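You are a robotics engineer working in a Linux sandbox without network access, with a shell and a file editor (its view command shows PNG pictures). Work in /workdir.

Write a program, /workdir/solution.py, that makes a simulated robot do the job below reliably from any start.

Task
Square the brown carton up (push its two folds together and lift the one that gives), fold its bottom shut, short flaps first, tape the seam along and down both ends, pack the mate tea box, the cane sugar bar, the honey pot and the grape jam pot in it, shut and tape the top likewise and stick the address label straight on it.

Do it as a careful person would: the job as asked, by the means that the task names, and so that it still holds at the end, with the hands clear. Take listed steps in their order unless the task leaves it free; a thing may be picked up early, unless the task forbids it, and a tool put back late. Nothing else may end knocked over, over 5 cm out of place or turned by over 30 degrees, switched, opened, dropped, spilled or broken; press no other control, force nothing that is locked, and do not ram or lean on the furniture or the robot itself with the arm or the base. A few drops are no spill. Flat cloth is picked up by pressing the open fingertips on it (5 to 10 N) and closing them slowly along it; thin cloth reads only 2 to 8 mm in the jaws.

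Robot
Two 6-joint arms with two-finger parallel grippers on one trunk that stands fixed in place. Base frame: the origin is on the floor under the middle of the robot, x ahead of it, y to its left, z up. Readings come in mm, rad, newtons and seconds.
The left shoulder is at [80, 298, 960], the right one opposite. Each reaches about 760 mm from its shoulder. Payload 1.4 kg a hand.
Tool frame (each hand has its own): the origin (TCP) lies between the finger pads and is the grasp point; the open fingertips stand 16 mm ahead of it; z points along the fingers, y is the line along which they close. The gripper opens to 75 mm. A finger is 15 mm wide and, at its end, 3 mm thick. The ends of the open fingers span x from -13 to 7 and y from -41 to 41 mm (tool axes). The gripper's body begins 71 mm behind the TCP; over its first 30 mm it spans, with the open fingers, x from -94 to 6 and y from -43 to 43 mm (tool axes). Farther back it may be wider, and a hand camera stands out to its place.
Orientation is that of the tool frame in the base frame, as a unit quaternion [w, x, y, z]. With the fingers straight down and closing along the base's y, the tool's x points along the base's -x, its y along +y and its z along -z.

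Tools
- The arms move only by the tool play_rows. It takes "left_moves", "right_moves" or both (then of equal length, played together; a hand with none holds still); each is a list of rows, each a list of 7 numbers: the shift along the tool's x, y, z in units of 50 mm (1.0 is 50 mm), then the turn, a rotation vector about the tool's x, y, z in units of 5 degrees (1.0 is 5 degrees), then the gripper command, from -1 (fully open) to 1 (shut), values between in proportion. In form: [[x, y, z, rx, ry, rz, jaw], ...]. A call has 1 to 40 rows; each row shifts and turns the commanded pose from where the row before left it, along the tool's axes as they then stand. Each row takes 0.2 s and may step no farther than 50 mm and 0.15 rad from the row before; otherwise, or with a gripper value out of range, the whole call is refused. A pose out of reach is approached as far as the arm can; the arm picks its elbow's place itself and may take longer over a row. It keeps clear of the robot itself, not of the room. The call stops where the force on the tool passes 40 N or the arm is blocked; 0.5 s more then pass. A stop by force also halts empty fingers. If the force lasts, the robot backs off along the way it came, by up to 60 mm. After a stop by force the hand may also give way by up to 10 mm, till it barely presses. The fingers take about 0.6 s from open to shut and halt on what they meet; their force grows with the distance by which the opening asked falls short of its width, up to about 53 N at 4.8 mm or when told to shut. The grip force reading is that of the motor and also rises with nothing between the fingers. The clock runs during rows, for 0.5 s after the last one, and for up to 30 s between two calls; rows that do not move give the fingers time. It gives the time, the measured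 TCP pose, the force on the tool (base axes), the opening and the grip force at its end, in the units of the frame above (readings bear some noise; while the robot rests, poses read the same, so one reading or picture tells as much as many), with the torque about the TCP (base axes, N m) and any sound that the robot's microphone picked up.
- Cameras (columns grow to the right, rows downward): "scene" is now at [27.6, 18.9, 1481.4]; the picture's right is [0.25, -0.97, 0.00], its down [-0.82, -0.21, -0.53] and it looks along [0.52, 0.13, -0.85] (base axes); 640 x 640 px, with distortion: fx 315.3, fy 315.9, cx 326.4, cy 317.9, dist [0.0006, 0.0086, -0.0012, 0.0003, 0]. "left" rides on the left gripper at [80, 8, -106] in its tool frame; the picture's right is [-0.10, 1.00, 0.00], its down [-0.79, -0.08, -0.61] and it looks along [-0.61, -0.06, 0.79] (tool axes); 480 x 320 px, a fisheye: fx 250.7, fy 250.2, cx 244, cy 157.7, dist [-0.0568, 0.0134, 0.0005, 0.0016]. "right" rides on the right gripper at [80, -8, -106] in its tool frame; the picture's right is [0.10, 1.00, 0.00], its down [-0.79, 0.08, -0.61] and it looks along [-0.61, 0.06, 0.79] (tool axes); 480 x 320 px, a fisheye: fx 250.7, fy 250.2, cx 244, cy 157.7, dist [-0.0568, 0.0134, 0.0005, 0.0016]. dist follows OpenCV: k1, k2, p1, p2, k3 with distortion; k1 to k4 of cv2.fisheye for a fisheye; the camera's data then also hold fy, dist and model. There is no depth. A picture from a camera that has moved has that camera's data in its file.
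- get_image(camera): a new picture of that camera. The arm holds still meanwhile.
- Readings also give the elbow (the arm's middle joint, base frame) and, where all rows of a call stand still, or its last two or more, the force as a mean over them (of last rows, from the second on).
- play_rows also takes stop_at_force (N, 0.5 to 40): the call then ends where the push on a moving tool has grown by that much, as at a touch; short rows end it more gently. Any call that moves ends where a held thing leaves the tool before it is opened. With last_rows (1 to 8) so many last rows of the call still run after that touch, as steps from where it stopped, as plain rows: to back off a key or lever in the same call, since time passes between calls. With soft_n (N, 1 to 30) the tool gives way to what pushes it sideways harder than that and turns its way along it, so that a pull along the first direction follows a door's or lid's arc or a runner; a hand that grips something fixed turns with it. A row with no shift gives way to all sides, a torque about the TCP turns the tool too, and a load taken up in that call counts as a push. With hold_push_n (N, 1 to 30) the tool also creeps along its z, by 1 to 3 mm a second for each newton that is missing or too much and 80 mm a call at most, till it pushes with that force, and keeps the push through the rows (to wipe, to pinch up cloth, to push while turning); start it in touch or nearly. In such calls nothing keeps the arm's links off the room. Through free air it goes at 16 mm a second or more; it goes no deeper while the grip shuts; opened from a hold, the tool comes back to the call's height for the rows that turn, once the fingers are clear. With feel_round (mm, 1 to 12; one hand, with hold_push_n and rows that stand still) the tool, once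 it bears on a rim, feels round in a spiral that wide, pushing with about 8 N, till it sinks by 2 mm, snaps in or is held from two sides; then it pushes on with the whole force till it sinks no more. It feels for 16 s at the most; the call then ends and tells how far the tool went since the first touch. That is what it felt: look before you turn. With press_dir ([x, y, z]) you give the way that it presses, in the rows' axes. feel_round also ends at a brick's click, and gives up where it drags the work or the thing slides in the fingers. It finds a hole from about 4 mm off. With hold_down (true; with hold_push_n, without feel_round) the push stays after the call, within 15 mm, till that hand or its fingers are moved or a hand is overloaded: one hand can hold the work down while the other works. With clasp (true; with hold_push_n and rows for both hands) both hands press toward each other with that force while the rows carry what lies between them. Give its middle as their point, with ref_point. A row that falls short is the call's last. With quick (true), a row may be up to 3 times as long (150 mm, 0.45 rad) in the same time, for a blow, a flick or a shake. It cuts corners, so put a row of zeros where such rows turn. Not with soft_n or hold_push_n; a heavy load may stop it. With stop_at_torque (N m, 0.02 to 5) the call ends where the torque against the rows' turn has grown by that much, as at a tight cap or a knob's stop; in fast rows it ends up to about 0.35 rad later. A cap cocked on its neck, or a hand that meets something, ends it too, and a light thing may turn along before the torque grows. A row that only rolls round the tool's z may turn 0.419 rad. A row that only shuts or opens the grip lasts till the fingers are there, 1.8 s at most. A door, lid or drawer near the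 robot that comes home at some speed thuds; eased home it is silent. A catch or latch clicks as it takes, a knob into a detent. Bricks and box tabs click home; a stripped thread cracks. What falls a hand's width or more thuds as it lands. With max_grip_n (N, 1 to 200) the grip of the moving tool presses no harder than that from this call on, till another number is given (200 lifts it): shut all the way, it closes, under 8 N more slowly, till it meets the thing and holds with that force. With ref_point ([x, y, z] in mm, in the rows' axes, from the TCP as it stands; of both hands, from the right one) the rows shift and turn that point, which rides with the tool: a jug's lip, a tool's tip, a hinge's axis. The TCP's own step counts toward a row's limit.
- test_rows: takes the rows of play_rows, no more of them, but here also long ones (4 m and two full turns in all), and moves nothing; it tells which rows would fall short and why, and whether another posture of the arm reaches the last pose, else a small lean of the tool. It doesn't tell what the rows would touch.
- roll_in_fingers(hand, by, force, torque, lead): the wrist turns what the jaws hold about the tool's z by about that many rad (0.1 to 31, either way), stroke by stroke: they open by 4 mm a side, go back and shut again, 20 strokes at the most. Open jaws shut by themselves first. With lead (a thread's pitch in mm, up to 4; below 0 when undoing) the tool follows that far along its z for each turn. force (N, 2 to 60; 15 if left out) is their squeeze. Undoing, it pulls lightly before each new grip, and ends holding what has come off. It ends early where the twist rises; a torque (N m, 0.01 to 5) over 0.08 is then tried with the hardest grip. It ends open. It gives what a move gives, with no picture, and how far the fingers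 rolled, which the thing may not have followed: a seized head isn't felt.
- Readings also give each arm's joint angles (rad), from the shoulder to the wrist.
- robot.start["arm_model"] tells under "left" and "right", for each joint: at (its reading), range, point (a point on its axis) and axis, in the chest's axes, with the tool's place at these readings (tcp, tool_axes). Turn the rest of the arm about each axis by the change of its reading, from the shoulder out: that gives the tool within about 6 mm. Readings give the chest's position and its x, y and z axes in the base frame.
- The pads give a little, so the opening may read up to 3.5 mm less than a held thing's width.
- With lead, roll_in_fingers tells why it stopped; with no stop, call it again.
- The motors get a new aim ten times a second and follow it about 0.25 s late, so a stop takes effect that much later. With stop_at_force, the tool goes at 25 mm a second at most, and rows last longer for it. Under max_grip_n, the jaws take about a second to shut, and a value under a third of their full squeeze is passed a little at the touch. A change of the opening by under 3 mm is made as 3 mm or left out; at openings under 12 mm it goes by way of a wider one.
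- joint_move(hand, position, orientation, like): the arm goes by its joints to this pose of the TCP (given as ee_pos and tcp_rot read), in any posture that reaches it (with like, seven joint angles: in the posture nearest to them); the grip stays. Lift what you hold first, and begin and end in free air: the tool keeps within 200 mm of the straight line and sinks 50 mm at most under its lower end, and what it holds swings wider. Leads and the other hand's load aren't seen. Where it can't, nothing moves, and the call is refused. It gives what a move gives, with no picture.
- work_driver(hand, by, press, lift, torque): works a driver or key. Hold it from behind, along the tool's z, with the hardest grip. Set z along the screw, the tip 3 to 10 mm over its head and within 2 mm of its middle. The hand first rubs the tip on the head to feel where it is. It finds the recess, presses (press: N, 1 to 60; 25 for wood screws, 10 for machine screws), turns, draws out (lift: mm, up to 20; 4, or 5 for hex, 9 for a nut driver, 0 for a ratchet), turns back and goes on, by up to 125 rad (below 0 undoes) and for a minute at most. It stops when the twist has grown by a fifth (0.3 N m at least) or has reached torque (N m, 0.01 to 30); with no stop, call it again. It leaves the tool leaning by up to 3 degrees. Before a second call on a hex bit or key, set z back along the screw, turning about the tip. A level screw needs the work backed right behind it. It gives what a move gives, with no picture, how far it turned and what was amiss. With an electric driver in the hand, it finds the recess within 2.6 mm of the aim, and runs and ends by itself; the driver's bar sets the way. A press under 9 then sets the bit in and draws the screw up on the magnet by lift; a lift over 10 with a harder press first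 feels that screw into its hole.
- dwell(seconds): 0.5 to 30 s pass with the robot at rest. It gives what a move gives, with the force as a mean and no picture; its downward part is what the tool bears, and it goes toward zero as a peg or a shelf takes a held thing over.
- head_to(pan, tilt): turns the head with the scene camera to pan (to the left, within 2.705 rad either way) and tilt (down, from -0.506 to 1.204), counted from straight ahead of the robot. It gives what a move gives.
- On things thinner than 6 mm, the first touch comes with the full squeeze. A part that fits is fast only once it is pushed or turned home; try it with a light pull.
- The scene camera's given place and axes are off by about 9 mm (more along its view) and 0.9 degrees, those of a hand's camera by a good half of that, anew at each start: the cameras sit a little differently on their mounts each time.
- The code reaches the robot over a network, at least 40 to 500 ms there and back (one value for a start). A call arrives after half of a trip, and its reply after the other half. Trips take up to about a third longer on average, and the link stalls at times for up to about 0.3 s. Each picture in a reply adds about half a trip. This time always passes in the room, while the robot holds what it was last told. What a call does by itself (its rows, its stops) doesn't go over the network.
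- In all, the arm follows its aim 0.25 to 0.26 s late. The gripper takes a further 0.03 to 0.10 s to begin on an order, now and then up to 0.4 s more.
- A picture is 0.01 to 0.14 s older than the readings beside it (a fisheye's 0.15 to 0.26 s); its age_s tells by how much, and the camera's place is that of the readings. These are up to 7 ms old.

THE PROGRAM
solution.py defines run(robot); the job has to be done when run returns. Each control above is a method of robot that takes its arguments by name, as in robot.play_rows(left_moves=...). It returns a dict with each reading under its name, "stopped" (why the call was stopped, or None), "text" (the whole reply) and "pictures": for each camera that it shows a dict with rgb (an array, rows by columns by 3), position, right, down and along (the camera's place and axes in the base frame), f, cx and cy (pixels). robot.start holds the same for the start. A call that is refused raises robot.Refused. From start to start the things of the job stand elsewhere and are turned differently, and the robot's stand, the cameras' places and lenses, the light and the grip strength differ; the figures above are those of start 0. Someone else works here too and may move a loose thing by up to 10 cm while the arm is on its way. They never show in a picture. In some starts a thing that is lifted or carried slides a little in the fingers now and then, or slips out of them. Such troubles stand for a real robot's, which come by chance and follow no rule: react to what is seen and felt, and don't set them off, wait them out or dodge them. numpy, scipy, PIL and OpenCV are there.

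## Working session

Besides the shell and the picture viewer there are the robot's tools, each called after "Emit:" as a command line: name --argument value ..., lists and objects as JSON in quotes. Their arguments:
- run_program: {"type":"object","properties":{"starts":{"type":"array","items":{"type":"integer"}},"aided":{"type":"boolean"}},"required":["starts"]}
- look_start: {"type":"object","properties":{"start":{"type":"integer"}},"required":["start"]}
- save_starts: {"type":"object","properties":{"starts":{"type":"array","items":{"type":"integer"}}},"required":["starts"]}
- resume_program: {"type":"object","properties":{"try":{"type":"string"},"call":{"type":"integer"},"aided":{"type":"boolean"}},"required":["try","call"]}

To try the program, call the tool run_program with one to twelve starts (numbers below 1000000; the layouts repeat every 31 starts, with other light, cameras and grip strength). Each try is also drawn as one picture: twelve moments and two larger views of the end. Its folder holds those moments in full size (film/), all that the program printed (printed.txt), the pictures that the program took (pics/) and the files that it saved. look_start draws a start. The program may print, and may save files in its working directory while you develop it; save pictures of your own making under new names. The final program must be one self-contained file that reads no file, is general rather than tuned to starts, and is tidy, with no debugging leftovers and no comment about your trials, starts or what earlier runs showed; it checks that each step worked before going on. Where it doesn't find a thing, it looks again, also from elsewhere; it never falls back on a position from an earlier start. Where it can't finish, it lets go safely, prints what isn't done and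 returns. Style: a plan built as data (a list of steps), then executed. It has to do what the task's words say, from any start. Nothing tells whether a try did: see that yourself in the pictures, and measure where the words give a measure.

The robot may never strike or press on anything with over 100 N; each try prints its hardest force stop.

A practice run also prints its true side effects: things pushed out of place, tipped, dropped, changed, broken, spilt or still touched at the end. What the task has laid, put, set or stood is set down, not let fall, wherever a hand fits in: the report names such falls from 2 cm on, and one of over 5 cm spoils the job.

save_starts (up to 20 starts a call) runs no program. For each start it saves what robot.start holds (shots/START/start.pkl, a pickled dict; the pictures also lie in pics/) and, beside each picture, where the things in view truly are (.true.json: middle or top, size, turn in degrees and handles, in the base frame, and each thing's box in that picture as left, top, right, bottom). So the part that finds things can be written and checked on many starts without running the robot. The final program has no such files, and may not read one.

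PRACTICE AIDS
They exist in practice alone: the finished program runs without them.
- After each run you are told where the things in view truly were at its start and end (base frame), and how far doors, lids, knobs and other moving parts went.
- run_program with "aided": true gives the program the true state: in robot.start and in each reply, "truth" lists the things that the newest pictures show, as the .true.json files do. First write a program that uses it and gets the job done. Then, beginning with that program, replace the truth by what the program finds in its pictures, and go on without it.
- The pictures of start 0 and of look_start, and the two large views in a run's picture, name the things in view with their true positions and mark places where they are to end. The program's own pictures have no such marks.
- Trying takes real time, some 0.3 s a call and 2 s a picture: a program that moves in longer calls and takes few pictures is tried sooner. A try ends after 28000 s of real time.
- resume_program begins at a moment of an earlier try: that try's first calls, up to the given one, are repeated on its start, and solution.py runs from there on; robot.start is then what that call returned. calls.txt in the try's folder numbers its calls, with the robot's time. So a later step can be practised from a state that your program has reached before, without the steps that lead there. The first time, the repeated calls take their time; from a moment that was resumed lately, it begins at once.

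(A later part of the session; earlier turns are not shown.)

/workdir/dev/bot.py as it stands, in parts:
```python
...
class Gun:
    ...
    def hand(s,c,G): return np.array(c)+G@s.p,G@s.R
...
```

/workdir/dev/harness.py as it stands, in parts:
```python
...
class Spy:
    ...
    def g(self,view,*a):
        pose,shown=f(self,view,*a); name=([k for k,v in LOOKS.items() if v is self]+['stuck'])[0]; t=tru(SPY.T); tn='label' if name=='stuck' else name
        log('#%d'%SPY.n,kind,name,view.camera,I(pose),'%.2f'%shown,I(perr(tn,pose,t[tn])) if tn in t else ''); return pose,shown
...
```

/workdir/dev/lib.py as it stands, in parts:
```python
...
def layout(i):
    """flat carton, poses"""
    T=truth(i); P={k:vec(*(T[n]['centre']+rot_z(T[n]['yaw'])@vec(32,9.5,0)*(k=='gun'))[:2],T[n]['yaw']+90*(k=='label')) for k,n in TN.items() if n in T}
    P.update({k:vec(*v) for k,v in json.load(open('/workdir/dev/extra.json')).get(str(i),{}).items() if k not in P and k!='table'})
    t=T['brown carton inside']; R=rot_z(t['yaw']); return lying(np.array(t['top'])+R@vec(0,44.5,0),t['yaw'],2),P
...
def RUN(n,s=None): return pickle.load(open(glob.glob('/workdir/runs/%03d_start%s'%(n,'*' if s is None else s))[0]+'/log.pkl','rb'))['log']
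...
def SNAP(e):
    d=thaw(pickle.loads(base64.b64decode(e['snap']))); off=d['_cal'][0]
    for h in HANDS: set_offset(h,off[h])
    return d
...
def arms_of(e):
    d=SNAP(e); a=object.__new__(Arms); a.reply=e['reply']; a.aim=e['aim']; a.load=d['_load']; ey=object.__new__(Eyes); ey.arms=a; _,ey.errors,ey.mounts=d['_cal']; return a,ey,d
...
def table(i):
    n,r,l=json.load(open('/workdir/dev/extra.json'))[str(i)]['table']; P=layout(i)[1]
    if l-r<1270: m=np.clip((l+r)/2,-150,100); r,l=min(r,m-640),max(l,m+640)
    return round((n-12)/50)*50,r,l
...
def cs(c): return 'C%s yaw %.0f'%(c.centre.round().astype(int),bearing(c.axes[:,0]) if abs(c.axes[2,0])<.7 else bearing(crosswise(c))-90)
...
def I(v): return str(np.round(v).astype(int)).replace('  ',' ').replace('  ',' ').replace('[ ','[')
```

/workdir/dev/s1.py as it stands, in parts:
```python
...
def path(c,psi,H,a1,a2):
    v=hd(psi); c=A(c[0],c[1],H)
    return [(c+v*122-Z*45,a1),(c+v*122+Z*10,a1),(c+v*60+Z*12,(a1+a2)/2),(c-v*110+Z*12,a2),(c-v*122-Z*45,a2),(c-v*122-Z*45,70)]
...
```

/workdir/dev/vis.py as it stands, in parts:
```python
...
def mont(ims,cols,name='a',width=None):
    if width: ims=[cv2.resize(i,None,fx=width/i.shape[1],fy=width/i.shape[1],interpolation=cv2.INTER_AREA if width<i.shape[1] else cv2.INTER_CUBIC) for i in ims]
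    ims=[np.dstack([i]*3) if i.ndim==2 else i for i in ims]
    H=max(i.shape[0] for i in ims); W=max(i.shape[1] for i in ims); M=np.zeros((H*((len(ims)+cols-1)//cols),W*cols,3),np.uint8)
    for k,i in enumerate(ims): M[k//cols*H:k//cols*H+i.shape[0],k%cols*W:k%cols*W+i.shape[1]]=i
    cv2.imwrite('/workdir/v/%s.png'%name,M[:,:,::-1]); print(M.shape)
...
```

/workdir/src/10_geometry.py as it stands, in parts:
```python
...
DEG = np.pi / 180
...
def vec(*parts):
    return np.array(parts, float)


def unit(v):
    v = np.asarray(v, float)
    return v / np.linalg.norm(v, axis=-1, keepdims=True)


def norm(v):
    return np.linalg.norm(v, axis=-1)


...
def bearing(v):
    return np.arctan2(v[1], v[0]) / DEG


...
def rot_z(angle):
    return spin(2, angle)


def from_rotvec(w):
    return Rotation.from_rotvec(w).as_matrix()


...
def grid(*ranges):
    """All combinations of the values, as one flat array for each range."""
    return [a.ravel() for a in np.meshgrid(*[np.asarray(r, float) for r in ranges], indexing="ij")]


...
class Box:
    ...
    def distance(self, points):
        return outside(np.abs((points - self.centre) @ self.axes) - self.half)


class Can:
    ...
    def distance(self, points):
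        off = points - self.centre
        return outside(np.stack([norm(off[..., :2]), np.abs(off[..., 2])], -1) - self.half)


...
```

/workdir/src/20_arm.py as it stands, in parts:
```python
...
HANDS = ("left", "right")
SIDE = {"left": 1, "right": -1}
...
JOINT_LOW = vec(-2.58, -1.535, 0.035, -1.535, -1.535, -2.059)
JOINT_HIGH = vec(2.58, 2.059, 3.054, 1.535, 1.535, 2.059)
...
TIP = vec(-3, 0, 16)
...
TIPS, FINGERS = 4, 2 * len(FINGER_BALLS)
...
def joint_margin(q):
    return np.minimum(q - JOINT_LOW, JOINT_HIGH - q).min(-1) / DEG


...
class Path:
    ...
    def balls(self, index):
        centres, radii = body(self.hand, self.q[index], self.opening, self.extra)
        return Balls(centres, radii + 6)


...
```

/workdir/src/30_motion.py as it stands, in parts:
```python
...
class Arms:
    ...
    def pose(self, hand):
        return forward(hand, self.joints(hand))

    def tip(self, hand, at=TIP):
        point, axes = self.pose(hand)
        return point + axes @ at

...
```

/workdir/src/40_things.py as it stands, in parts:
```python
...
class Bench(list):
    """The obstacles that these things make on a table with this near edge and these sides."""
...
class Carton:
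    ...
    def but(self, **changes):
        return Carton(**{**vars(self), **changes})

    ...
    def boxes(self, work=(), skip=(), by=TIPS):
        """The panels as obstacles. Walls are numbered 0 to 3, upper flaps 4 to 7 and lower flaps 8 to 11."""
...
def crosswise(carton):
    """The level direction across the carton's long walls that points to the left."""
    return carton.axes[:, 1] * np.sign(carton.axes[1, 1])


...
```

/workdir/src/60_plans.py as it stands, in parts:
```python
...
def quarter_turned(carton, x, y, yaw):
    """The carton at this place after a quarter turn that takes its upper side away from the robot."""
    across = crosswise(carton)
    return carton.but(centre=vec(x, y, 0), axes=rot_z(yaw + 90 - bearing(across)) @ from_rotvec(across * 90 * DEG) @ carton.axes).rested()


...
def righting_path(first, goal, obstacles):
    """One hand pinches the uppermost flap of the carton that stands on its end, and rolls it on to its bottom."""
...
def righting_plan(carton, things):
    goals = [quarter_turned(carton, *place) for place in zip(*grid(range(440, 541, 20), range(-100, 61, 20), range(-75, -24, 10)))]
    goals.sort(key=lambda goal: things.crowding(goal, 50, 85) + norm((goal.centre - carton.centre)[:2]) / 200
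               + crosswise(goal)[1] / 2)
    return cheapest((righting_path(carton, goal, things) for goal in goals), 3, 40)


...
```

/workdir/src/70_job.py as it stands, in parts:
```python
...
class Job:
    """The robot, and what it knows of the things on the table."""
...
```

```bash
cd /workdir; for r in 085 086 087 088; do echo == $r; cut -c1-220 runs/${r}_start9/out.txt | head -34; done
```

```text
== 085
55 (180, 150, 210) 0
    [77 30][-12.1   0.4] [-81  35][14.2 -0.8]
    [78 20][-12.3   0.3] [-80  22][14.6 -0.6]
    [78  5][-12.5   0.2] [-80   7][14.9 -0.5]
    [ 78 -12][-12.5   0. ] [-79  -6][14.6 -0.6]
#275 LOOK 0.97 C[463 -22 868] yaw -28 up [ 0  0 57] corner 89 U[78 73 84 80] L[0 0 0 0] ERR [-2  1  1] -1 -1 [-12 -17  -6 -10]
55 (0,) 0
    [74 29][-12.3  -0.5] [-77  40][13.8 -1. ]
    [75 28][-12.8  -2.4] [-76  29][15.  -1.7]
    [74 28][-13.1  -4.9] [-77  13][14.8 -1.8]
    [74 27][-13.3  -7.7] [-76  -3][14.4 -1.2]
#288 LOOK 0.97 C[470 -26 868] yaw -25 up [ 0  0 57] corner 89 U[79 72 85 80] L[0 0 0 0] ERR [-2  1  1] -0 -1 [-11 -18  -5 -10]
55 (90, 270) 0
    [72 32][-12.1   0.4] [-77  35][12.9  0. ]
    [73 24][-13.   -0.5] [-75  32][15.5 -2. ]
    [74  8][-13.1  -0.7] [-75  16][14.9 -1.9]
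    [74 -6][-13.2  -0.8] [-75   1][15.6 -2.2]
#301 LOOK 0.97 C[471 -26 868] yaw -25 up [ 0  0 57] corner 89 U[79 90 85 80] L[0 0 0 0] ERR [-1  0  1] -2 -1 [-11   0  -5 -10]
80 range(0, 360, 30) infeasible [np.float64(540.3842601183655), np.float64(0.0)]
88 range(0, 360, 30) infeasible [np.float64(765.5442589280044), np.float64(122.64388267586907)]
88 range(0, 360, 30) infeasible [np.float64(771.8318989470057), np.float64(122.64388267586907)]
30 (180, 150, 210) 0
    [80 31][-13.    0.2] [-81  35][13.5 -0.4]
    [83 18][-13.6  -0.2] [-79  34][17.  -4.3]
    [86  3][-14.3  -0.7] [-75  21][15.9 -4.2]
    [ 85 -11][-14.3  -0.7] [-75   6][16.2 -4.5]
#314 LOOK 0.97 C[478 -23 868] yaw -25 up [ 0  0 57] corner 88 U[79 91 86 79] L[0 0 0 0] ERR [-3  1  1] 1 -2 [-11   1  -4 -11]
== 086
#268 clasp 0 [-4. -1. -1.] [-1.  1.  4.] C[467 -25 866] yaw -24 up [  0   0 -57]  l[-115  -49  -20] F[0 1 0] r[-107   55  -47] F[ 1 -5  2] 
#270 clasp 0 [-5. -3. -0.] [-1.  2.  4.] C[467 -25 866] yaw -25 up [  0   0 -57]  l[-116  -48  -21] F[-1  5  0] r[-107   54  -47] F[ 1 -8  2] 
#272 clasp 1 [-3. -3. -1.] [0. 2. 4.] C[474 -17 886] yaw -24 up [-11   5 -56]  l[-115  -48  -21] F[-2  4 -1] r[-108   54  -49] F[ 0 -6  0] 
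#274 clasp 2 [-2. -4. -2.] [-0.  2.  4.] C[476  -7 900] yaw -24 up [-23  10 -52]  l[-114  -47  -19] F[-3  4  0] r[-110   54  -49] F[-1 -5 -1] 
#276 clasp 3 [-4. -3.  0.] [1. 2. 2.] C[472   7 907] yaw -22 up [-35  15 -43]  l[-116  -48  -16] F[-2  5 -1] r[-112   53  -47] F[-1 -5 -1] 
#278 clasp 4 [-2. -5.  2.] [ 1.  1. -1.] C[437  31 899] yaw -203 up [-51  22 -14]  l[-115  -47   -5] F[-2  5  0] r[-121   53  -36] F[-1 -5  0] 
#280 clasp 5 [-2. -5.  1.] [ 1.  1. -1.] C[437  40 902] yaw -202 up [-53  22  -7]  l[-115  -47   -6] F[-2  5  1] r[-119   53  -38] F[-1 -5  0] 
#282 clasp 6 [-3. -5.  2.] [0. 1. 1.] C[451  44 899] yaw -201 up [-53  21 -10]  l[-115  -47  -10] F[-1  5  0] r[-115   52  -44] F[-1 -6 -1] 
#284 clasp 7 [-2. -5. -1.] [ 1.  1. -4.] C[452  44 884] yaw -201 up [-53  20 -10]  l[-116  -47  -10] F[-1  5  0] r[-115   52  -44] F[ 0 -4  0] 
#286 clasp 8 [-3. -4. -1.] [-0.  3. -2.] C[490  30 871] yaw -201 up [-53  21  -9]  l[-114  -47  -10] F[0 5 0] r[-114   52  -44] F[-1 -5 -1] 
#288 clasp 9 [-4. -3.  3.] [ 1.  4. -2.] C[512  23 855] yaw -201 up [-54  20   1]  l[-112  -46   -5] F[1 6 0] r[-113   52  -41] F[ 0 -4  0] 
#290 clasp 9 [ 1. -1.  0.] [-1.  1. -7.] C[513  23 854] yaw -202 up [-53  21   0]  l[-110  -50  -11] F[0 0 0] r[-108   55  -44] F[0 0 0] 
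#294 LOOK 0.96 C[510  24 857] yaw -203 up [-53  23   0] corner 90 U[0 0 0 0] L[90 90 90 90] ERR [-3  1  3] -99 -0 [-1  0 -1  1]
#298 pinched C[509  25 856] yaw -202 up [-53  21   2] corner 90 U[ 1  2  1 -1] L[90 90 90 90] r[421  63 968] F[-1 -1  0] 
#300 c C[495  25 862] yaw -209 up [-50  27  10] corner 90 U[ 1  0  1 -1] L[90 90 90 90] r[424  66 989] F[-2 -1  1] 
#302 c C[474  32 869] yaw -216 up [-44  31  18] corner 90 U[ 1  0  1 -1] L[90 90 90 90] r[ 426   69 1007] F[-1 -1  2] 
#304 c C[455  46 880] yaw -223 up [-38  34  27] corner 90 U[ 1  0  1 -1] L[90 90 90 90] r[ 428   69 1027] F[0 0 1] 
#306 c C[441  60 885] yaw -230 up [-30  34  34] corner 90 U[ 1 -1  1 -1] L[90 90 90 90] r[ 433   68 1036] F[0 0 1] 
#308 c C[433  74 889] yaw -237 up [-23  34  40] corner 90 U[ 1 -2  1 -1] L[90 90 90 90] r[ 438   65 1041] F[0 0 1] 
#310 c C[428  87 892] yaw 115 up [-17  31  45] corner 90 U[ 1 -3  1 -1] L[90 90 90 90] r[ 442   60 1042] F[1 0 0] 
#312 c C[429  87 879] yaw 115 up [-16  31  45] corner 90 U[ 1 -3  1 -1] L[90 90 90 90] r[ 443   60 1029] F[1 0 0] 
#314 c C[445  51 859] yaw 115 up [-15  29  47] corner 90 U[ 1 -3  1 -1] L[90 90 90 90] r[ 462   18 1009] F[0 0 1] 
#316 c C[461  21 842] yaw 115 up [-14  27  49] corner 90 U[ 1 -3  1 -1] L[90 90 90 90] r[481 -20 989] F[0 0 1] 
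#318 c C[471   5 829] yaw 115 up [-11  18  53] corner 90 U[ 1  0  1 -1] L[90 90 90 90] r[500 -56 965] F[0 0 1] 
#320 c C[479  -8 814] yaw 115 up [-6  9 56] corner 90 U[ 1  0  1 -1] L[90 90 90 90] r[518 -91 934] F[1 0 0] 
#321 carried C[479  -8 814] yaw 115 up [-6  9 56] corner 90 U[ 1  0  1 -1] L[90 90 90 90] r[518 -91 934] F[1 0 0] 
#323 down C[475 -19 793] yaw 115 up [ 0  0 57] corner 90 U[ 1  0  1 -1] L[90 90 90 90] r[ 525 -120  892] F[ 3  1 -4] 
#328 LOOK 0.97 C[473 -16 792] yaw 115 up [ 0  0 57] corner 90 U[ 3 -3  0 -3] L[90 90 90 90] ERR [-2  2 -1] -1 -0 [ 2 -3 -1 -3]
== #328 turn_over done t=796 cpu 41
== 087
glance tea [551.  278.3 105.4] 0.11 [-5.  -6.7 -0.6]
CRASH Trouble('the tea is not where it was') [('do', 1968), ('pack', 1867), ('move_goods', 1838), ('has_moved', 1822)]
== 088
glance tea [553.4 286.8 106.8] 0.54 [-2.6  1.8  0.8]
glance tea [550.2 286.9 106.4] 0.38 [-5.8  1.9  0.4]
hold 51.1
hold 51.1
hold 51.1
#342 down [-1.  1.  2.] C[475 -19 793] yaw -65 up [ 0  0 57]  l[69 26 98] F[ 1  1 -1] 
#345 down [-1. -0. -1.] C[475 -19 793] yaw -65 up [ 0  0 57]  l[71 25 56] F[0 0 0] 
#348 down [-0. -1. -0.] C[475 -19 793] yaw -65 up [ 0  0 57]  l[ 72  24 -19] F[ 1  0 -1] 
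#350 set C[476 -18 793] yaw -65 up [ 0  0 57]  l[ 71  25 -19] F[ 2  1 -2] 
#354 LOOK 0.95 C[473 -16 792] yaw -65 up [ 0  0 57] corner 90 U[-3  2 -5  2] L[90 90 90 90] ERR [-3  2 -1] -0 -0 [-3  1 -4  2]
packed tea [ 55.  28. -25.] 178.63794057906262 1 354
== #354 pack tea done t=851 cpu 12
glance sugar [608.  509.2  78.8] 0.0 [127.  103.2 -74.2]
CRASH Trouble('the sugar is not where it was') [('do', 1969), ('pack', 1868), ('move_goods', 1839), ('has_moved', 1823)]
```

```bash
cd /workdir; for d in runs/09[6-9]_* runs/10[0-4]_*; do echo $d $(stat -c %y $d/solution.py | cut -c12-19) $(stat -c %y $d/out.txt | cut -c12-19) $(grep -c RESUMES $d/solution.py) $(grep -o "t=[0-9]*" $d/out.txt | sed -n '1p;$p' | tr '\n' ' '); done; cat dev/res.py; cat dev/mk.sh
```

```text
runs/096_start0 14:19:14 14:24:58 0 t=68 t=103
runs/096_start1 14:19:14 14:33:48 0 t=61 t=419
runs/096_start10 14:20:05 14:35:38 0 t=63 t=395
runs/096_start13 14:21:09 14:29:25 0 t=69 t=224
runs/096_start17 14:25:13 14:30:55 0 t=60 t=191
runs/096_start5 14:25:10 14:40:42 0 t=69 t=483
runs/097_start5 14:51:24 15:06:15 2
runs/098_start1 15:09:25 15:21:26 2
runs/099_start5 15:23:59 15:25:45 2
runs/100_start5 15:28:50 15:30:35 2
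runs/101_start1 15:50:50 15:54:16 2 t=473 t=548
runs/102_start1 15:58:10 16:02:22 2 t=537 t=537
runs/103_start0 16:15:39 16:42:09 1 t=69 t=1092
runs/103_start10 16:15:41 16:57:26 1 t=64 t=1610
runs/103_start13 16:16:25 17:03:44 1 t=70 t=2000
runs/103_start17 16:15:42 16:25:35 1 t=61 t=364
runs/103_start22 16:15:41 16:24:52 1 t=87 t=351
#!/usr/bin/env python3
"""res.py try call [try call ...] -> python source restoring the commanded state"""
import sys,pickle,glob,numpy as np
out=[]
for name,call in zip(sys.argv[1::2],sys.argv[2::2]):
    n,*st=name.split('_'); t=glob.glob(f'/workdir/runs/{int(n):03d}_'+('start'+st[0] if st else '*'))[0]; L=pickle.load(open(t+'/log.pkl','rb'))
    e=[x for x in L['log'] if x['n']==int(call)][0]
    out.append(dict(tag=t.split('start')[-1],n=e['n'],aim={h:v.tolist() for h,v in e['aim'].items()},asked={h:float(v) for h,v in e['asked'].items()},reply=e['reply'],T=e['T'],snap=e.get('snap')))
print('RESUMES=',repr(out))
#!/bin/bash
# mk.sh files... : src + harness + files + stdin -> solution.py
cd /workdir; (cat src/*.py dev/harness.py "$@"; cat) > solution.py; python3 -m py_compile solution.py; date +%T
```

```bash
cd /workdir; cat dev/dry.py dev/fake.py | head -150; grep -c . runs/105_start0/calls.txt; grep -n "slip\|left the tool" runs/10[35]_*/out.txt runs/096_*/out.txt | cut -c1-200
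```

```text
import lib
from lib import *
import sys,traceback,os
from multiprocessing import Pool
from top import topview,sheet
G=vars(lib); OUT=[]; W={'w':2.5}
G['loaded']=lambda hand,q,*a,**k:q+1e-4
_sound=sound
def snd(plan,what): OUT.append('%s:%.0f'%(''.join(w[:4] for w in what.split() if w!='the')[:9],plan[0])); return _sound(plan,what)
G['sound']=snd
class DA(Arms):
    def __init__(s):
        s.aim={h:parked(h) for h in HANDS}; s.asked=dict.fromkeys(HANDS,75); s.load=dict.fromkeys(HANDS); s.adrift=dict.fromkeys(HANDS,False); s.reply={'stopped':None}; s.n=0; s.heard=''
    def call(s,*a,**k): s.n+=1; return s.reply
    def read(s,h): return s.aim[h]
    def opening(s,h): return s.asked[h] or W['w']
    def travel(s,hand,goal,obs,opening=None,pace=45,trailing=None):
        ex=s.extra(hand) if trailing is None else trailing
        q0=s.joints(hand); o=obs+[s.balls(OTHER[hand])]; w=max(s.opening(hand),s.asked[hand] if opening is None else opening)
        r=np.vstack([q0,route(hand,q0,goal,w,o,ex)]); g=clearance(hand,np.linspace(r[:-1],r[1:],12).reshape(-1,6),w,o,ex); e=clearance(hand,r[[0,-1]],w,o,ex)
        if g.min()<min(3,e.min()-3) or e.min()<-3: OUT.append('ROUTE(%s %s %.0f %.0f %.0f)'%(CUR[0],hand[0],e[0],g.min(),e[1]))
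        if opening is not None: s.asked[hand]=opening
        s.play({hand:r[1:]},pace)
class DE:
    def carton(s,g): return g[0]
CUR=['']
Job.locate=lambda s,n:(s.park(),s.poses[n])[1]
Job.confirm=lambda *a:None
GunGrip.is_held=Held.is_held=lambda *a:True
def sq(job):
    paths,states=snd(squaring_paths(job.carton,job.around()),'square'); job.arms.begin({h:p.q[0] for h,p in paths.items()},job.everything(),0); job.carton=states[-1]
G["tape_shows"]=lambda *a:True
DE.look=lambda *a:None
G['sight_gun']=lambda job,q:job.arms.travel('right',q,job.everything())
G['find_label_on_carton']=lambda job:(setattr(job,'label_on',vec(*job.carton.place(0,LABEL_ASIDE)[:2],bearing(job.carton.axes[:,0]))),job.label_on)[1]
_to=Roller.to
def to(s,x,z,pitch,push=vec(0,0,0)):
    s.arms.heard='snap' if x<-END and pitch>44 and z<10 else 'rip'; _to(s,x,z,pitch,push)
Roller.to=to
def f(i):
    OUT.clear(); j=Job(DA(),DE()); j.carton,j.poses=layout(i); j.table=table(i); t=time.time(); cs=[j.carton]; P=None
    try:
        for what,steps in PLAN[1:STOP]:
            for st in steps:
                n=CUR[0]=getattr(st,'__name__','pack'); (sq if n=='square_up' else st)(j)
                if n=='clear_away': P=dict(j.poses)
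                if n in('shift_flat','true_up','set_on_bottom'): cs.append(j.carton)
    except Trouble as e: pickle.dump((j.poses,vars(j.carton),j.table),open(f'/tmp/fail_{i}.pkl','wb')); OUT.append('FAIL '+n+' '+str(e))
    except Exception: OUT.append(traceback.format_exc()[-600:])
    o=[x for x in OUT if VERB or not (x.split(':')[-1].isdigit() and int(x.split(':')[-1])<6)]
    return '%2d n%d t%.0f '%(i,j.arms.n,time.time()-t)+' '.join(o),topview(P or j.poses,cs,j.table[0],title=str(i))
STOP=int(os.environ.get('STOP',99)); VERB=os.environ.get('V')
if __name__=='__main__':
    ims=[]
    with Pool(2) as p:
        for o,im in p.imap(f,[int(a) for a in sys.argv[1:]] or range(31)): print(o,flush=True); ims.append(im)
    sheet(ims,5)
#!/usr/bin/env python3
"""kinematic dry run of solution.py"""
import sys,pickle,os
os.chdir('/tmp'); G={}; exec(open('/workdir/solution.py').read(),G); globals().update({k:G[k] for k in 'np from_rotvec Rotation DEG inverse'.split()})
class Fake:
    def __init__(s):
        s.start=pickle.load(open('/workdir/shots/%s/start.pkl'%(sys.argv[1] if len(sys.argv)>1 else 5),'rb')); s.r=dict(s.start)
        q=lambda w:Rotation.from_quat([*w[1:],w[0]]).as_matrix()
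        s.P={h:(np.array(s.r[h+'_ee_pos']),q(s.r[h+'_tcp_rot'])) for h in('left','right')}
        if 'RESUME' in G: s.P={h:(np.array(v[0]),np.array(v[1])) for h,v in G['RESUME']['aim'].items()}; s.r.update(G['RESUME']['reply'])
        s.r['stopped']=None; s.r['truth']=[]
    def play_rows(s,**kw):
        for h in s.P:
            for r in kw.get(h+'_moves',[]):
                assert np.linalg.norm(r[:3])<=1 and np.linalg.norm(r[3:6])*5*DEG<=.15,r
                p,R=s.P[h]; s.P[h]=(p+R@np.array(r[:3])*50,R@from_rotvec(np.array(r[3:6])*5*DEG)); s.r[h+'_gripper_width']=(1-r[6])*37.5
            p,R=s.P[h]; s.r[h+'_ee_pos']=p; x=Rotation.from_matrix(R).as_quat(); s.r[h+'_tcp_rot']=[x[3],*x[:3]]
        return dict(s.r)
    def get_image(s,camera): return dict(pictures={camera:None},stopped=None)
    def __getattr__(s,n): return lambda **k: dict(s.r)
try: G['run'](Fake())
finally: print(''.join(l for l in open('/tmp/out.txt') if not l.startswith('#'))[-2500:])
599
runs/103_start0/out.txt:101:#358 STOP stopped in row 5 (right hand): the held thing left the tool; the commanded pose is now the measured one
runs/103_start0/out.txt:102:#358 TROUBLE pack the honey: stopped in row 5 (right hand): the held thing left the tool; the commanded pose is now the measured one [('set_down', 2266), ('travel', 519), (
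runs/103_start0/out.txt:121:#407 STOP stopped in row 1 (right hand): the held thing left the tool; the commanded pose is now the measured one
runs/103_start0/out.txt:122:#407 TROUBLE pack the jam: stopped in row 1 (right hand): the held thing left the tool; the commanded pose is now the measured one [('pack', 2301), ('take_goods', 2254), ('
runs/103_start0/out.txt:166:#477 STOP stopped in row 1 (right hand): the held thing left the tool; the commanded pose is now the measured one
runs/103_start0/out.txt:167:#477 TROUBLE pack the jam: stopped in row 1 (right hand): the held thing left the tool; the commanded pose is now the measured one [('pack', 2301), ('take_goods', 2254), ('
runs/105_start0/out.txt:27:#80 STOP stopped in row 6 (right hand): the held thing left the tool; the commanded pose is now the measured one
runs/105_start0/out.txt:28:#80 TROUBLE make room for the work: stopped in row 6 (right hand): the held thing left the tool; the commanded pose is now the measured one [('park_goods', 2329), ('take_goo
runs/105_start17/out.txt:113:#362 TROUBLE turn the carton over: the carton slipped from between the hands [('succeeds', 2620), ('upend', 2073), ('clasp', 2064)]
runs/105_start22/out.txt:84:#286 TROUBLE turn the carton over: the carton slipped from between the hands [('succeeds', 2620), ('upend', 2073), ('clasp', 2064)]
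```

```bash
cd /workdir; cat > /tmp/rm.py <<'EOF'
import sys; sys.path.insert(0,'/workdir/dev')
from lib import *
from multiprocessing import Pool
L=RUN(105,12); e=[e for e in L if e['n']==313][0]; d=SNAP(e)
j=Job(None,None); vars(j).update(d); things=Bench(j.poses,*j.table)
c0=j.carton
def f(a):
    x,y,yaw=a
    c=c0.but(centre=vec(x,y,c0.centre[2]),axes=rot_z(yaw+90-bearing(crosswise(c0)))@c0.axes)
    t=time.time(); cost,p,st=righting_plan(c,things)
    return '%s %.0f %s %s t%.0f'%(a,cost,p.hand,cs(st[-1]),time.time()-t)
if __name__=='__main__':
    print([ (i,layout(i)[1]['leaflet'].round().tolist(),table(i)[0]) for i in range(31)])
    with Pool(2) as p:
        for o in p.imap(f,[(x,-30,yaw) for yaw in (0,-12,-25,-40) for x in (380,410,435,460,490,530,570)]): print(o)
EOF
OMP_NUM_THREADS=1 python3 /tmp/rm.py; cat src/55_eyes.py
```

```text
[(0, [877.0, -13.0, -1.0], 300), (1, [700.0, -50.0, 0.0], 300), (2, [739.0, -52.0, 23.0], 250), (3, [884.0, 15.0, 14.0], 300), (4, [732.0, -57.0, 19.0], 300), (5, [771.0, -312.0, 9.0], 300), (6, [911.0, -5.0, -1.0], 350), (7, [780.0, -37.0, -17.0], 300), (8, [749.0, -147.0, -0.0], 300), (9, [849.0, 140.0, -2.0], 400), (10, [720.0, 40.0, 0.0], 300), (11, [785.0, -7.0, 14.0], 300), (12, [827.0, -49.0, 19.0], 300), (13, [744.0, 88.0, -8.0], 250), (14, [900.0, 0.0, 15.0], 350), (15, [729.0, -70.0, 20.0], 250), (16, [704.0, -321.0, -3.0], 300), (17, [862.0, 46.0, 5.0], 350), (18, [720.0, -150.0, 0.0], 300), (19, [708.0, -222.0, -17.0], 300), (20, [719.0, 52.0, 2.0], 350), (21, [733.0, -60.0, -12.0], 300), (22, [946.0, -286.0, -2.0], 300), (23, [874.0, 2.0, 24.0], 300), (24, [698.0, -309.0, -9.0], 350), (25, [910.0, -160.0, 23.0], 350), (26, [922.0, -49.0, -16.0], 300), (27, [848.0, -7.0, -6.0], 350), (28, [910.0, -21.0, -13.0], 400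), (29, [710.0, -254.0, 5.0], 300), (30, [763.0, -91.0, 1.0], 300)]
(380, -30, 0) 129 right C[440 -40 793] yaw 135 t7
(410, -30, 0) 97 right C[440 -40 793] yaw 135 t7
(435, -30, 0) 86 right C[440 -40 793] yaw 145 t7
(460, -30, 0) 93 right C[440 -60 793] yaw 115 t7
(490, -30, 0) 84 right C[520   0 793] yaw 105 t7
(530, -30, 0) 53 right C[520 -20 793] yaw 135 t7
(570, -30, 0) 45 right C[540 -60 793] yaw 105 t9
(380, -30, -12) 66 right C[440 -40 792] yaw 135 t7
(410, -30, -12) 36 right C[440 -20 792] yaw 135 t7
(435, -30, -12) 2 right C[440 -40 792] yaw 125 t3
(460, -30, -12) 2 right C[460 -40 792] yaw 125 t4
(490, -30, -12) 2 right C[480 -40 792] yaw 125 t4
(530, -30, -12) 2 right C[520 -40 792] yaw 115 t2
(570, -30, -12) 3 right C[540 -40 792] yaw 105 t2
(380, -30, -25) 2 right C[440 -40 792] yaw 105 t2
(410, -30, -25) 2 right C[440 -40 792] yaw 105 t2
(435, -30, -25) 1 right C[440 -40 792] yaw 105 t2
(460, -30, -25) 1 right C[460 -40 792] yaw 105 t2
(490, -30, -25) 2 right C[480 -40 792] yaw 105 t2
(530, -30, -25) 1 right C[520 -40 792] yaw 105 t2
(570, -30, -25) 1 right C[540 -40 792] yaw 105 t1
(380, -30, -40) 1 right C[440 -40 793] yaw 105 t2
(410, -30, -40) 1 right C[440 -40 793] yaw 105 t1
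(435, -30, -40) 0 right C[440 -40 793] yaw 105 t2
(460, -30, -40) 0 right C[460 -40 793] yaw 105 t2
(490, -30, -40) 0 right C[480 -40 793] yaw 105 t2
(530, -30, -40) 1 right C[520 -40 793] yaw 105 t1
(570, -30, -40) 0 right C[540 -40 793] yaw 105 t2
# ---------------------------------------------------------------- looking

HEAD_PANS, HEAD_TILT = (0.0, 0.25, -0.25), 1.05
SURVEY_POSTURES = {
    "left": ((17, 24, 118, 16, -58, -52), (-21, 47, 64, 65, -61, -36), (-46, 45, 58, 68, 25, -91),
             (-15, 38, 67, 73, 1, 6), (-57, 51, 64, 68, 34, 101), (0, -29, 156, 15, -17, 106)),
    "right": ((-22, 24, 109, 51, 55, 92), (31, -16, 149, -14, 28, 105), (53, 19, 98, 62, -31, 51),
              (18, 29, 86, 48, -4, -35), (34, 41, 70, 78, -12, -100), (75, 32, 104, 30, -64, -98))}
CAMERA_SPREAD = {"scene": vec(7, 6, 9, 0.55, 0.55, 0.55), **dict.fromkeys(HANDS, vec(4.5, 3.5, 6, 0.3, 0.3, 0.3))}
JOINT_SPREAD, VIEW_SPREAD = vec(0.45, 0.35, 0.5, 2.7, 1.8, 2.5), vec(1.2, 1.2, 1.2, 0.2, 0.2, 0.2)
LANDMARKS = ("flat", "honey", "jam", "label", "tea", "sugar")


class Eyes:
    """Takes pictures and knows how far off the cameras sit on their mounts."""

    def __init__(self, arms):
        self.arms, self.errors, self.mounts = arms, {camera: np.zeros(6) for camera in CAMERA_SPREAD}, {}
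        for hand in HANDS:
            view, (point, axes) = View(arms.reply["pictures"][hand]), forward(hand, arms.read(hand))
            self.mounts[hand] = axes.T @ (view.position - point), axes.T @ view.axes

    def corrected(self, view):
        if view.camera == "scene":
            return view.moved(self.errors["scene"])
        point, axes = forward(view.camera, view.joints + misreading(view.camera, view.joints))
        other, (place, attitude), error = copy.copy(view), self.mounts[view.camera], self.errors[view.camera]
        other.position, other.axes = point + axes @ (place + error[:3]), axes @ from_rotvec(error[3:] * DEG) @ attitude
        return other

    def raw(self, camera):
        view = View(self.arms.call("get_image", camera=camera)["pictures"][camera])
        view.camera = camera
        if camera in HANDS:
            axes = view.axes @ self.mounts[camera][1].T
            view.joints = inverse(camera, view.position + SHIFT[camera] - axes @ self.mounts[camera][0], axes, at=0)[0]
        view.tones = tones_of(self.corrected(view), [self.arms.balls(hand) for hand in HANDS])
        view.shades = np.where(np.isnan(view.tones), np.nan, view.rgb / 100).astype(np.float32)
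        return view

    def look(self, camera="scene"):
        return self.corrected(self.raw(camera))

    def calibrate(self, views, poses):
        """Finds the joints' offsets and the cameras' errors with which all views agree on where the things are."""
        def model(numbers):
            sixes, places = numbers[:-3 * len(poses)].reshape(-1, 6), numbers[-3 * len(poses):].reshape(-1, 3)
            self.errors = dict(zip(CAMERA_SPREAD, sixes))
            for hand, offset in zip(HANDS, sixes[3:]):
                set_offset(hand, offset * DEG)
            seen = [self.corrected(view).moved(change) for view, change in zip(views, [np.zeros(6), *sixes[5:]])]
            return [(seen[k], image, placed(edges, places[n])) for k, n, image, edges in sights]

        spread = np.concatenate([*CAMERA_SPREAD.values(), *[JOINT_SPREAD] * 2, *[VIEW_SPREAD] * (len(views) - 1)])
        numbers = start = np.r_[spread * 0, np.ravel(list(poses.values()))]
        for rough, reaches in ((True, (32, 22, 14, 9, 6, 4)), (False, (3, 2))):
            sights = [(k, n, LOOKS[name].image(view) if rough else view.shades, LOOKS[name].outline(view, pose))
                      for k, view in enumerate(views) for n, (name, pose) in enumerate(poses.items())
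                      if name == "flat" or not np.isnan(sample(view.tones, view.project(vec(*pose[:2], TABLE)))).any()]
            numbers, trust = refine(model, start, np.r_[spread, (40, 40, 5) * len(poses)], reaches, first=numbers)
        model(numbers)
        return trust.mean()

    def carton(self, guesses):
        """The carton as the likeliest of the guesses has it, about where that stands or else where most card shows."""
        view = self.look()
        middle = LOOKS["flat"].spots(view, *WORK_AREA)[0][0]
        elsewhere = [guess.but(centre=vec(*middle, guess.centre[2]), axes=rot_z(turn) @ guess.axes)
                     for guess in guesses for turn in (0, 65, -65)]
        for tries in (guesses, elsewhere):
            _, shown, carton = max((fit_carton(view, guess) for guess in tries), key=lambda fit: fit[0])
            if shown > 0.6:
                return carton
        raise Trouble("the carton is not to be seen as it should stand")
```

```bash
cd /workdir; cat > /tmp/rm.py <<'EOF'
import sys; sys.path.insert(0,'/workdir/dev')
from lib import *
from multiprocessing import Pool
L=RUN(105,12); e=[e for e in L if e['n']==313][0]; d=SNAP(e)
j=Job(None,None); vars(j).update(d); things=Bench(j.poses,*j.table)
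c0=j.carton
def f(a):
    x,y,yaw=a
    c=c0.but(centre=vec(x,y,c0.centre[2]),axes=rot_z(yaw+90-bearing(crosswise(c0)))@c0.axes)
    o='%s'%(a,)
    for gy in (-55,-25,0,25,55):
        cost,p,st=righting_path(c,quarter_turned(c,480,-30,gy),things)
        m=joint_margin(p.q); k=m.argmin(); jj=np.minimum(p.q-JOINT_LOW,JOINT_HIGH-p.q)[k].argmin()
        tilt,roll,place,way=[g[p.picks[0]] for g in grid(range(-90,91,10),(0,180),(-50,-25,0,25,50),(.45,.95))]
        o+=' | %.0f %s m%.0f@%d j%d t%d r%d p%d'%(cost,p.hand[0],m.min(),k,jj,tilt,roll,place)
    return o
if __name__=='__main__':
    with Pool(2) as p:
        for o in p.imap(f,[(x,y,yaw) for yaw in (0,-12,-25) for x,y in ((380,-30),(435,-30),(490,-30),(490,-100),(490,50),(560,-30))]): print(o)
EOF
OMP_NUM_THREADS=1 python3 /tmp/rm.py
```

```text
(380, -30, 0) | 142 r m-2@0 j3 t-40 r180 p-50 | 110 r m-2@0 j3 t-40 r180 p-50 | 49 l m-3@0 j3 t90 r0 p-25 | 2 l m-2@0 j3 t50 r0 p25 | 2 l m-2@0 j3 t50 r0 p25
(435, -30, 0) | 148 r m1@0 j3 t-90 r180 p-50 | 145 r m1@0 j3 t-90 r180 p-50 | 44 l m-0@0 j3 t90 r0 p-25 | 1 l m-2@0 j3 t50 r0 p0 | 1 l m-2@0 j3 t50 r0 p0
(490, -30, 0) | 84 r m3@0 j3 t-90 r180 p-50 | 71 r m7@0 j3 t-90 r180 p-50 | 44 l m6@0 j3 t90 r0 p-25 | 1 l m2@0 j3 t50 r0 p0 | 1 l m2@0 j3 t50 r0 p0
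(490, -100, 0) | 121 r m0@0 j4 t-90 r180 p-50 | 107 r m0@0 j4 t-90 r180 p-50 | 44 l m7@14 j4 t90 r0 p-25 | 0 l m9@0 j3 t50 r0 p0 | 0 l m9@0 j3 t50 r0 p0
(490, 50, 0) | 2 r m7@0 j3 t-40 r180 p-25 | 2 r m7@0 j3 t-40 r180 p-25 | 47 r m8@0 j3 t-80 r0 p50 | 2 l m-2@0 j3 t60 r0 p25 | 2 l m-2@0 j3 t60 r0 p25
(560, -30, 0) | 45 r m7@0 j3 t-70 r180 p-50 | 45 r m7@0 j3 t-70 r180 p-50 | 44 l m7@14 j4 t90 r0 p-25 | 0 l m8@0 j3 t50 r0 p0 | 0 l m8@0 j3 t50 r0 p0
(380, -30, -12) | 105 r m6@0 j3 t-40 r180 p-50 | 73 r m6@0 j3 t-40 r180 p-50 | 51 l m-1@0 j3 t90 r0 p0 | 51 l m-1@0 j3 t90 r0 p0 | 51 l m-1@0 j3 t90 r0 p0
(435, -30, -12) | 2 r m6@0 j3 t-40 r180 p-50 | 2 r m6@0 j3 t-40 r180 p-50 | 48 l m1@0 j3 t80 r0 p-25 | 2 l m-2@0 j3 t60 r0 p25 | 2 l m-2@0 j3 t60 r0 p25
(490, -30, -12) | 2 r m8@0 j3 t-40 r180 p-50 | 2 r m8@0 j3 t-40 r180 p-50 | 48 l m8@0 j3 t80 r0 p-25 | 1 l m0@0 j3 t50 r0 p0 | 1 l m0@0 j3 t50 r0 p0
(490, -100, -12) | 136 r m2@0 j3 t-90 r180 p-50 | 133 r m2@0 j3 t-90 r180 p-50 | 45 l m7@0 j4 t90 r0 p-25 | 0 l m6@0 j3 t50 r0 p0 | 0 l m6@0 j3 t50 r0 p0
(490, 50, -12) | 1 r m11@0 j3 t-40 r180 p0 | 1 r m14@0 j3 t-30 r180 p0 | 44 r m9@0 j3 t-70 r180 p-50 | 2 l m-3@0 j3 t50 r0 p0 | 2 l m-3@0 j3 t50 r0 p0
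(560, -30, -12) | 1 r m9@0 j3 t-40 r180 p-25 | 1 r m8@0 j3 t-30 r180 p0 | 45 r m7@0 j3 t-70 r180 p-50 | 0 l m8@0 j3 t50 r0 p0 | 0 l m8@0 j3 t50 r0 p0
(380, -30, -25) | 2 r m10@0 j3 t-50 r180 p-50 | 2 r m10@0 j3 t-50 r180 p-50 | 58 r m3@0 j3 t-60 r180 p-50 | 45 l m-1@0 j3 t70 r0 p25 | 45 l m-1@0 j3 t70 r0 p25
(435, -30, -25) | 1 r m12@0 j3 t-40 r180 p-25 | 1 r m9@0 j3 t-40 r180 p0 | 49 r m4@0 j3 t-60 r180 p-50 | 1 l m-2@0 j3 t50 r0 p0 | 1 l m-2@0 j3 t50 r0 p0
(490, -30, -25) | 1 r m11@0 j3 t-40 r180 p0 | 1 r m13@0 j3 t-30 r180 p0 | 45 r m6@0 j3 t-70 r180 p-50 | 0 l m4@0 j3 t50 r0 p0 | 0 l m4@0 j3 t50 r0 p0
(490, -100, -25) | 2 r m9@0 j3 t-40 r180 p-50 | 2 r m7@0 j3 t-40 r180 p-50 | 65 l m7@0 j4 t80 r0 p25 | 0 l m8@0 j3 t50 r0 p0 | 0 l m8@0 j3 t50 r0 p0
(490, 50, -25) | 0 r m21@0 j3 t-40 r180 p0 | 0 r m21@0 j3 t-40 r180 p0 | 41 r m9@0 j3 t-70 r180 p0 | 1 l m3@0 j3 t50 r0 p0 | 1 l m3@0 j3 t50 r0 p0
(560, -30, -25) | 0 r m14@0 j3 t-40 r180 p0 | 1 r m17@0 j3 t-30 r180 p0 | 44 r m8@0 j3 t-70 r180 p-25 | 0 l m11@0 j3 t50 r0 p0 | 0 l m11@0 j3 t50 r0 p0
```

```bash
cd /workdir; cat > /tmp/sw.py <<'EOF'
import sys; sys.path.insert(0,'/workdir/dev')
from lib import *
for n,s in ((105,17),(105,22),(105,10),(105,12),(105,0),(105,2),(105,4),(103,0),(103,10),(103,13)):
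    L=[e for e in RUN(n,s) if 'clasp' in e['where']]
    c0=SNAP(L[0])['carton']; out='%d_%d '%(n,s)
    for e in L[4:7]:
        a,ey,d=arms_of(e); P={}
        for h in HANDS:
            p,R=a.pose(h); P[h]=a.tip(h,TIP+Y*37.5*np.sign(R[1,1])*SIDE[h])
        ax=unit((P['left']-P['right'])*vec(1,1,0)); mid=(P['left']+P['right'])/2
        spot=vec(-87*np.sign(c0.axes[0,0]),0,-16)
        out+='\n   z%.0f d%.0f '%(mid[2],norm(P['left']-P['right']))
        for h in HANDS:
            cen,rad=a.balls(h).centres,a.balls(h).radii; p,R=a.pose(h); sg=np.sign(R[1,1])*SIDE[h]
            keep=np.ones(len(cen),bool); keep[:FINGERS][(0 if sg>0 else 1)::2]=False
            r=[]
            for ang in (45,60,80,95,110,125):
                A=rot_z(bearing(ax)-bearing(crosswise(c0)))@from_rotvec(crosswise(c0)*ang*DEG)@c0.axes
                c=c0.but(centre=mid-A@spot,axes=A); r.append(min((b.distance(cen)-rad)[keep].min() for b in c.boxes()))
            out+=h[0]+I(r)+' '
    print(out)
EOF
OMP_NUM_THREADS=1 python3 /tmp/sw.py
```

```text
105_17 
   z986 d151 l[35 29 16 2 -7 -12] r[18 26 33 31 24 13] 
   z997 d150 l[35 33 23 12 -3 -8] r[17 19 30 33 29 21] 
   z1008 d124 l[37 40 32 21 7 -6] r[19 19 26 33 34 29] 
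105_22 
   z986 d153 l[37 33 21 7 -5 -10] r[12 20 27 24 18 8] 
   z996 d153 l[35 36 28 17 3 -6] r[11 14 24 27 24 16] 
   z1006 d129 l[30 35 32 24 12 -3] r[17 17 25 32 33 27] 
105_10 
   z985 d152 l[36 32 20 8 -4 -14] r[17 25 32 30 23 12] 
   z997 d152 l[34 35 28 17 4 -7] r[16 19 29 32 29 21] 
   z999 d152 l[28 34 32 24 13 -1] r[18 18 25 32 34 29] 
105_12 
   z984 d151 l[37 33 21 8 -5 -12] r[10 18 25 23 17 7] 
   z996 d151 l[33 34 26 15 2 -6] r[12 15 25 29 25 17] 
   z998 d151 l[28 34 31 24 12 -2] r[12 12 20 26 28 24] 
105_0 
   z985 d153 l[28 22 8 -5 -10 -9] r[17 21 31 34 30 21] 
   z995 d154 l[31 27 15 3 -8 -10] r[16 16 24 30 32 27] 
   z999 d153 l[30 29 20 9 -5 -8] r[19 17 19 27 32 31] 
105_2 
   z985 d152 l[30 26 15 3 -7 -12] r[16 24 28 24 16 5] 
   z996 d152 l[28 29 22 13 0 -6] r[12 19 27 27 21 12] 
   z998 d151 l[23 29 26 19 9 -4] r[13 14 24 28 26 19] 
105_4 
   z987 d151 l[29 26 15 3 -7 -13] r[18 25 30 26 18 6] 
   z998 d152 l[28 30 22 13 0 -5] r[13 20 28 28 23 13] 
   z999 d152 l[23 29 27 20 10 -3] r[14 15 25 29 27 19] 
103_0 
   z986 d153 l[36 31 19 6 -6 -11] r[14 22 27 23 16 5] 
   z996 d153 l[34 35 27 16 3 -6] r[11 18 26 26 21 12] 
   z999 d153 l[29 34 32 25 13 -1] r[12 13 23 27 25 18] 
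103_10 
   z986 d152 l[37 33 21 8 -5 -11] r[12 20 26 25 19 9] 
   z997 d152 l[35 36 28 18 4 -6] r[11 13 23 27 24 16] 
   z999 d153 l[29 35 33 25 14 -1] r[11 11 19 25 27 23] 
103_13 
   z987 d152 l[34 30 17 4 -7 -14] r[13 21 28 26 19 9] 
   z998 d152 l[31 31 23 13 -1 -7] r[15 18 28 31 27 19] 
   z1000 d152 l[27 32 29 22 11 -3] r[14 14 21 28 29 25] 
```

```bash
cd /workdir; awk '/^def run\(robot\): dev_run/{f=1} f' runs/085_start9/solution.py | grep -v "^RESUME" | cut -c1-260; cat runs/085_start9/out.txt | wc -l; cat runs/085_start9/printed.txt | tail -5; ls /workdir; ls /workdir/*.md 2>/dev/null
```

```text
def run(robot): dev_run(robot,main)
def aim_camera(hand,target,far,obstacles,dirs=None):
    place,att=JOB.eyes.mounts[hand]; hd,tl,ro=grid(range(-180,180,20),(0,10,20),(0,)) if dirs is None else dirs
    A=pointing(hd,tl,0,ro)@from_rotvec(np.cross(att[:,2],Z)/norm(np.cross(att[:,2],Z))*np.arccos(att[2,2]))
    return Path(hand,[(target-(A@att[:,2])*far,A,obstacles,tl/30)],75,at=place)
def rel(say=''):
    pic('scene'); a=SPY.arms; c=like(true_carton(),JOB.carton)
    log('#%d'%SPY.n,say,cs(c).split('corner')[0],*['%s%s F%s'%(h[0],((a.tip(h)-c.centre)@c.axes).round().astype(int),(a.push(h)@c.axes).round().astype(int)) for h in HANDS if np.abs(a.aimed(h)-parked(h)).max()>.1],a.reply.get('heard',''))
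def main(a):
    c=JOB.carton=JOB.carton.folded(dict.fromkeys(range(4), 90)); W=facing_flaps(c,1)
    for slant,rolls,opening in ((55,(180,150,210),0),(55,(0,),0),(55,(90,270),0),(80,range(0,360,30),0),(88,range(0,360,30),0),(88,range(0,360,30),50),(30,(180,150,210),0)):
        st={}
        sw,ro=grid(range(-90,91,10),rolls)
        for h,i in W.items():
            m,n,_=c.wall(i); A=from_rotvec(n*sw[:,None]*DEG)@pointing(bearing(-n),slant,0,ro)
            st[h]=[(touching(m+Z*z+n*(2+g),n,A),A,FLOOR+JOB.around()+c.boxes(work=[i],by=8),abs(sw)/100) for g,z in ((25,30),(0,30),(0,15),(0,0),(0,-15),(25,-15))]
        P=pair_paths(st,rigid=True,roomy=10,opening=opening)
        if worst(P.values())>20: log(slant,rolls,'infeasible',[p.strain for p in P.values()]); continue
        a.begin({h:P[h].q[0] for h in HANDS},JOB.everything(),opening)
        a.play({h:P[h].q[1] for h in HANDS},8)
        out=[]
        for k,f in ((1,6),(1,14),(2,14),(3,14),(4,14)):
            a.play({h:loaded(h,P[h].q[k],-c.wall(W[h])[1]*f) for h in HANDS},6)
            out.append(' '.join('%s%s'%(((a.tip(h)-c.centre)@c.axes)[1:].round().astype(int),(a.push(h)@c.axes)[1:].round(1)) for h in HANDS))
        log(slant,rolls,opening); [log('   ',o) for o in out[1:]]
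        a.relax(*HANDS); a.play({h:P[h].q[5] for h in HANDS},8)
        c=JOB.look_at_carton(c).folded(dict.fromkeys(range(4), 90))
27
__pycache__
bak_src_1
bak_src_2
bak_src_3
bak_src_4
dev
pics
runs
shots
solution.py
src
start0
v
```

```bash
cd /workdir; cat > /tmp/fi.py <<'EOF'
import sys; sys.path.insert(0,'/workdir/dev')
from vis import *
L=RUN(105,0)
ims=[e['pictures'][c]['rgb'] for e in L if e['pictures'] for c in e['pictures'] if c!='scene']
print(len(ims)); im=ims[2]
mont([im[100:320,60:420],ims[-1][100:320,60:420]],2,width=900)
EOF
python3 /tmp/fi.py
```

```text
26
(550, 1800, 3)
```

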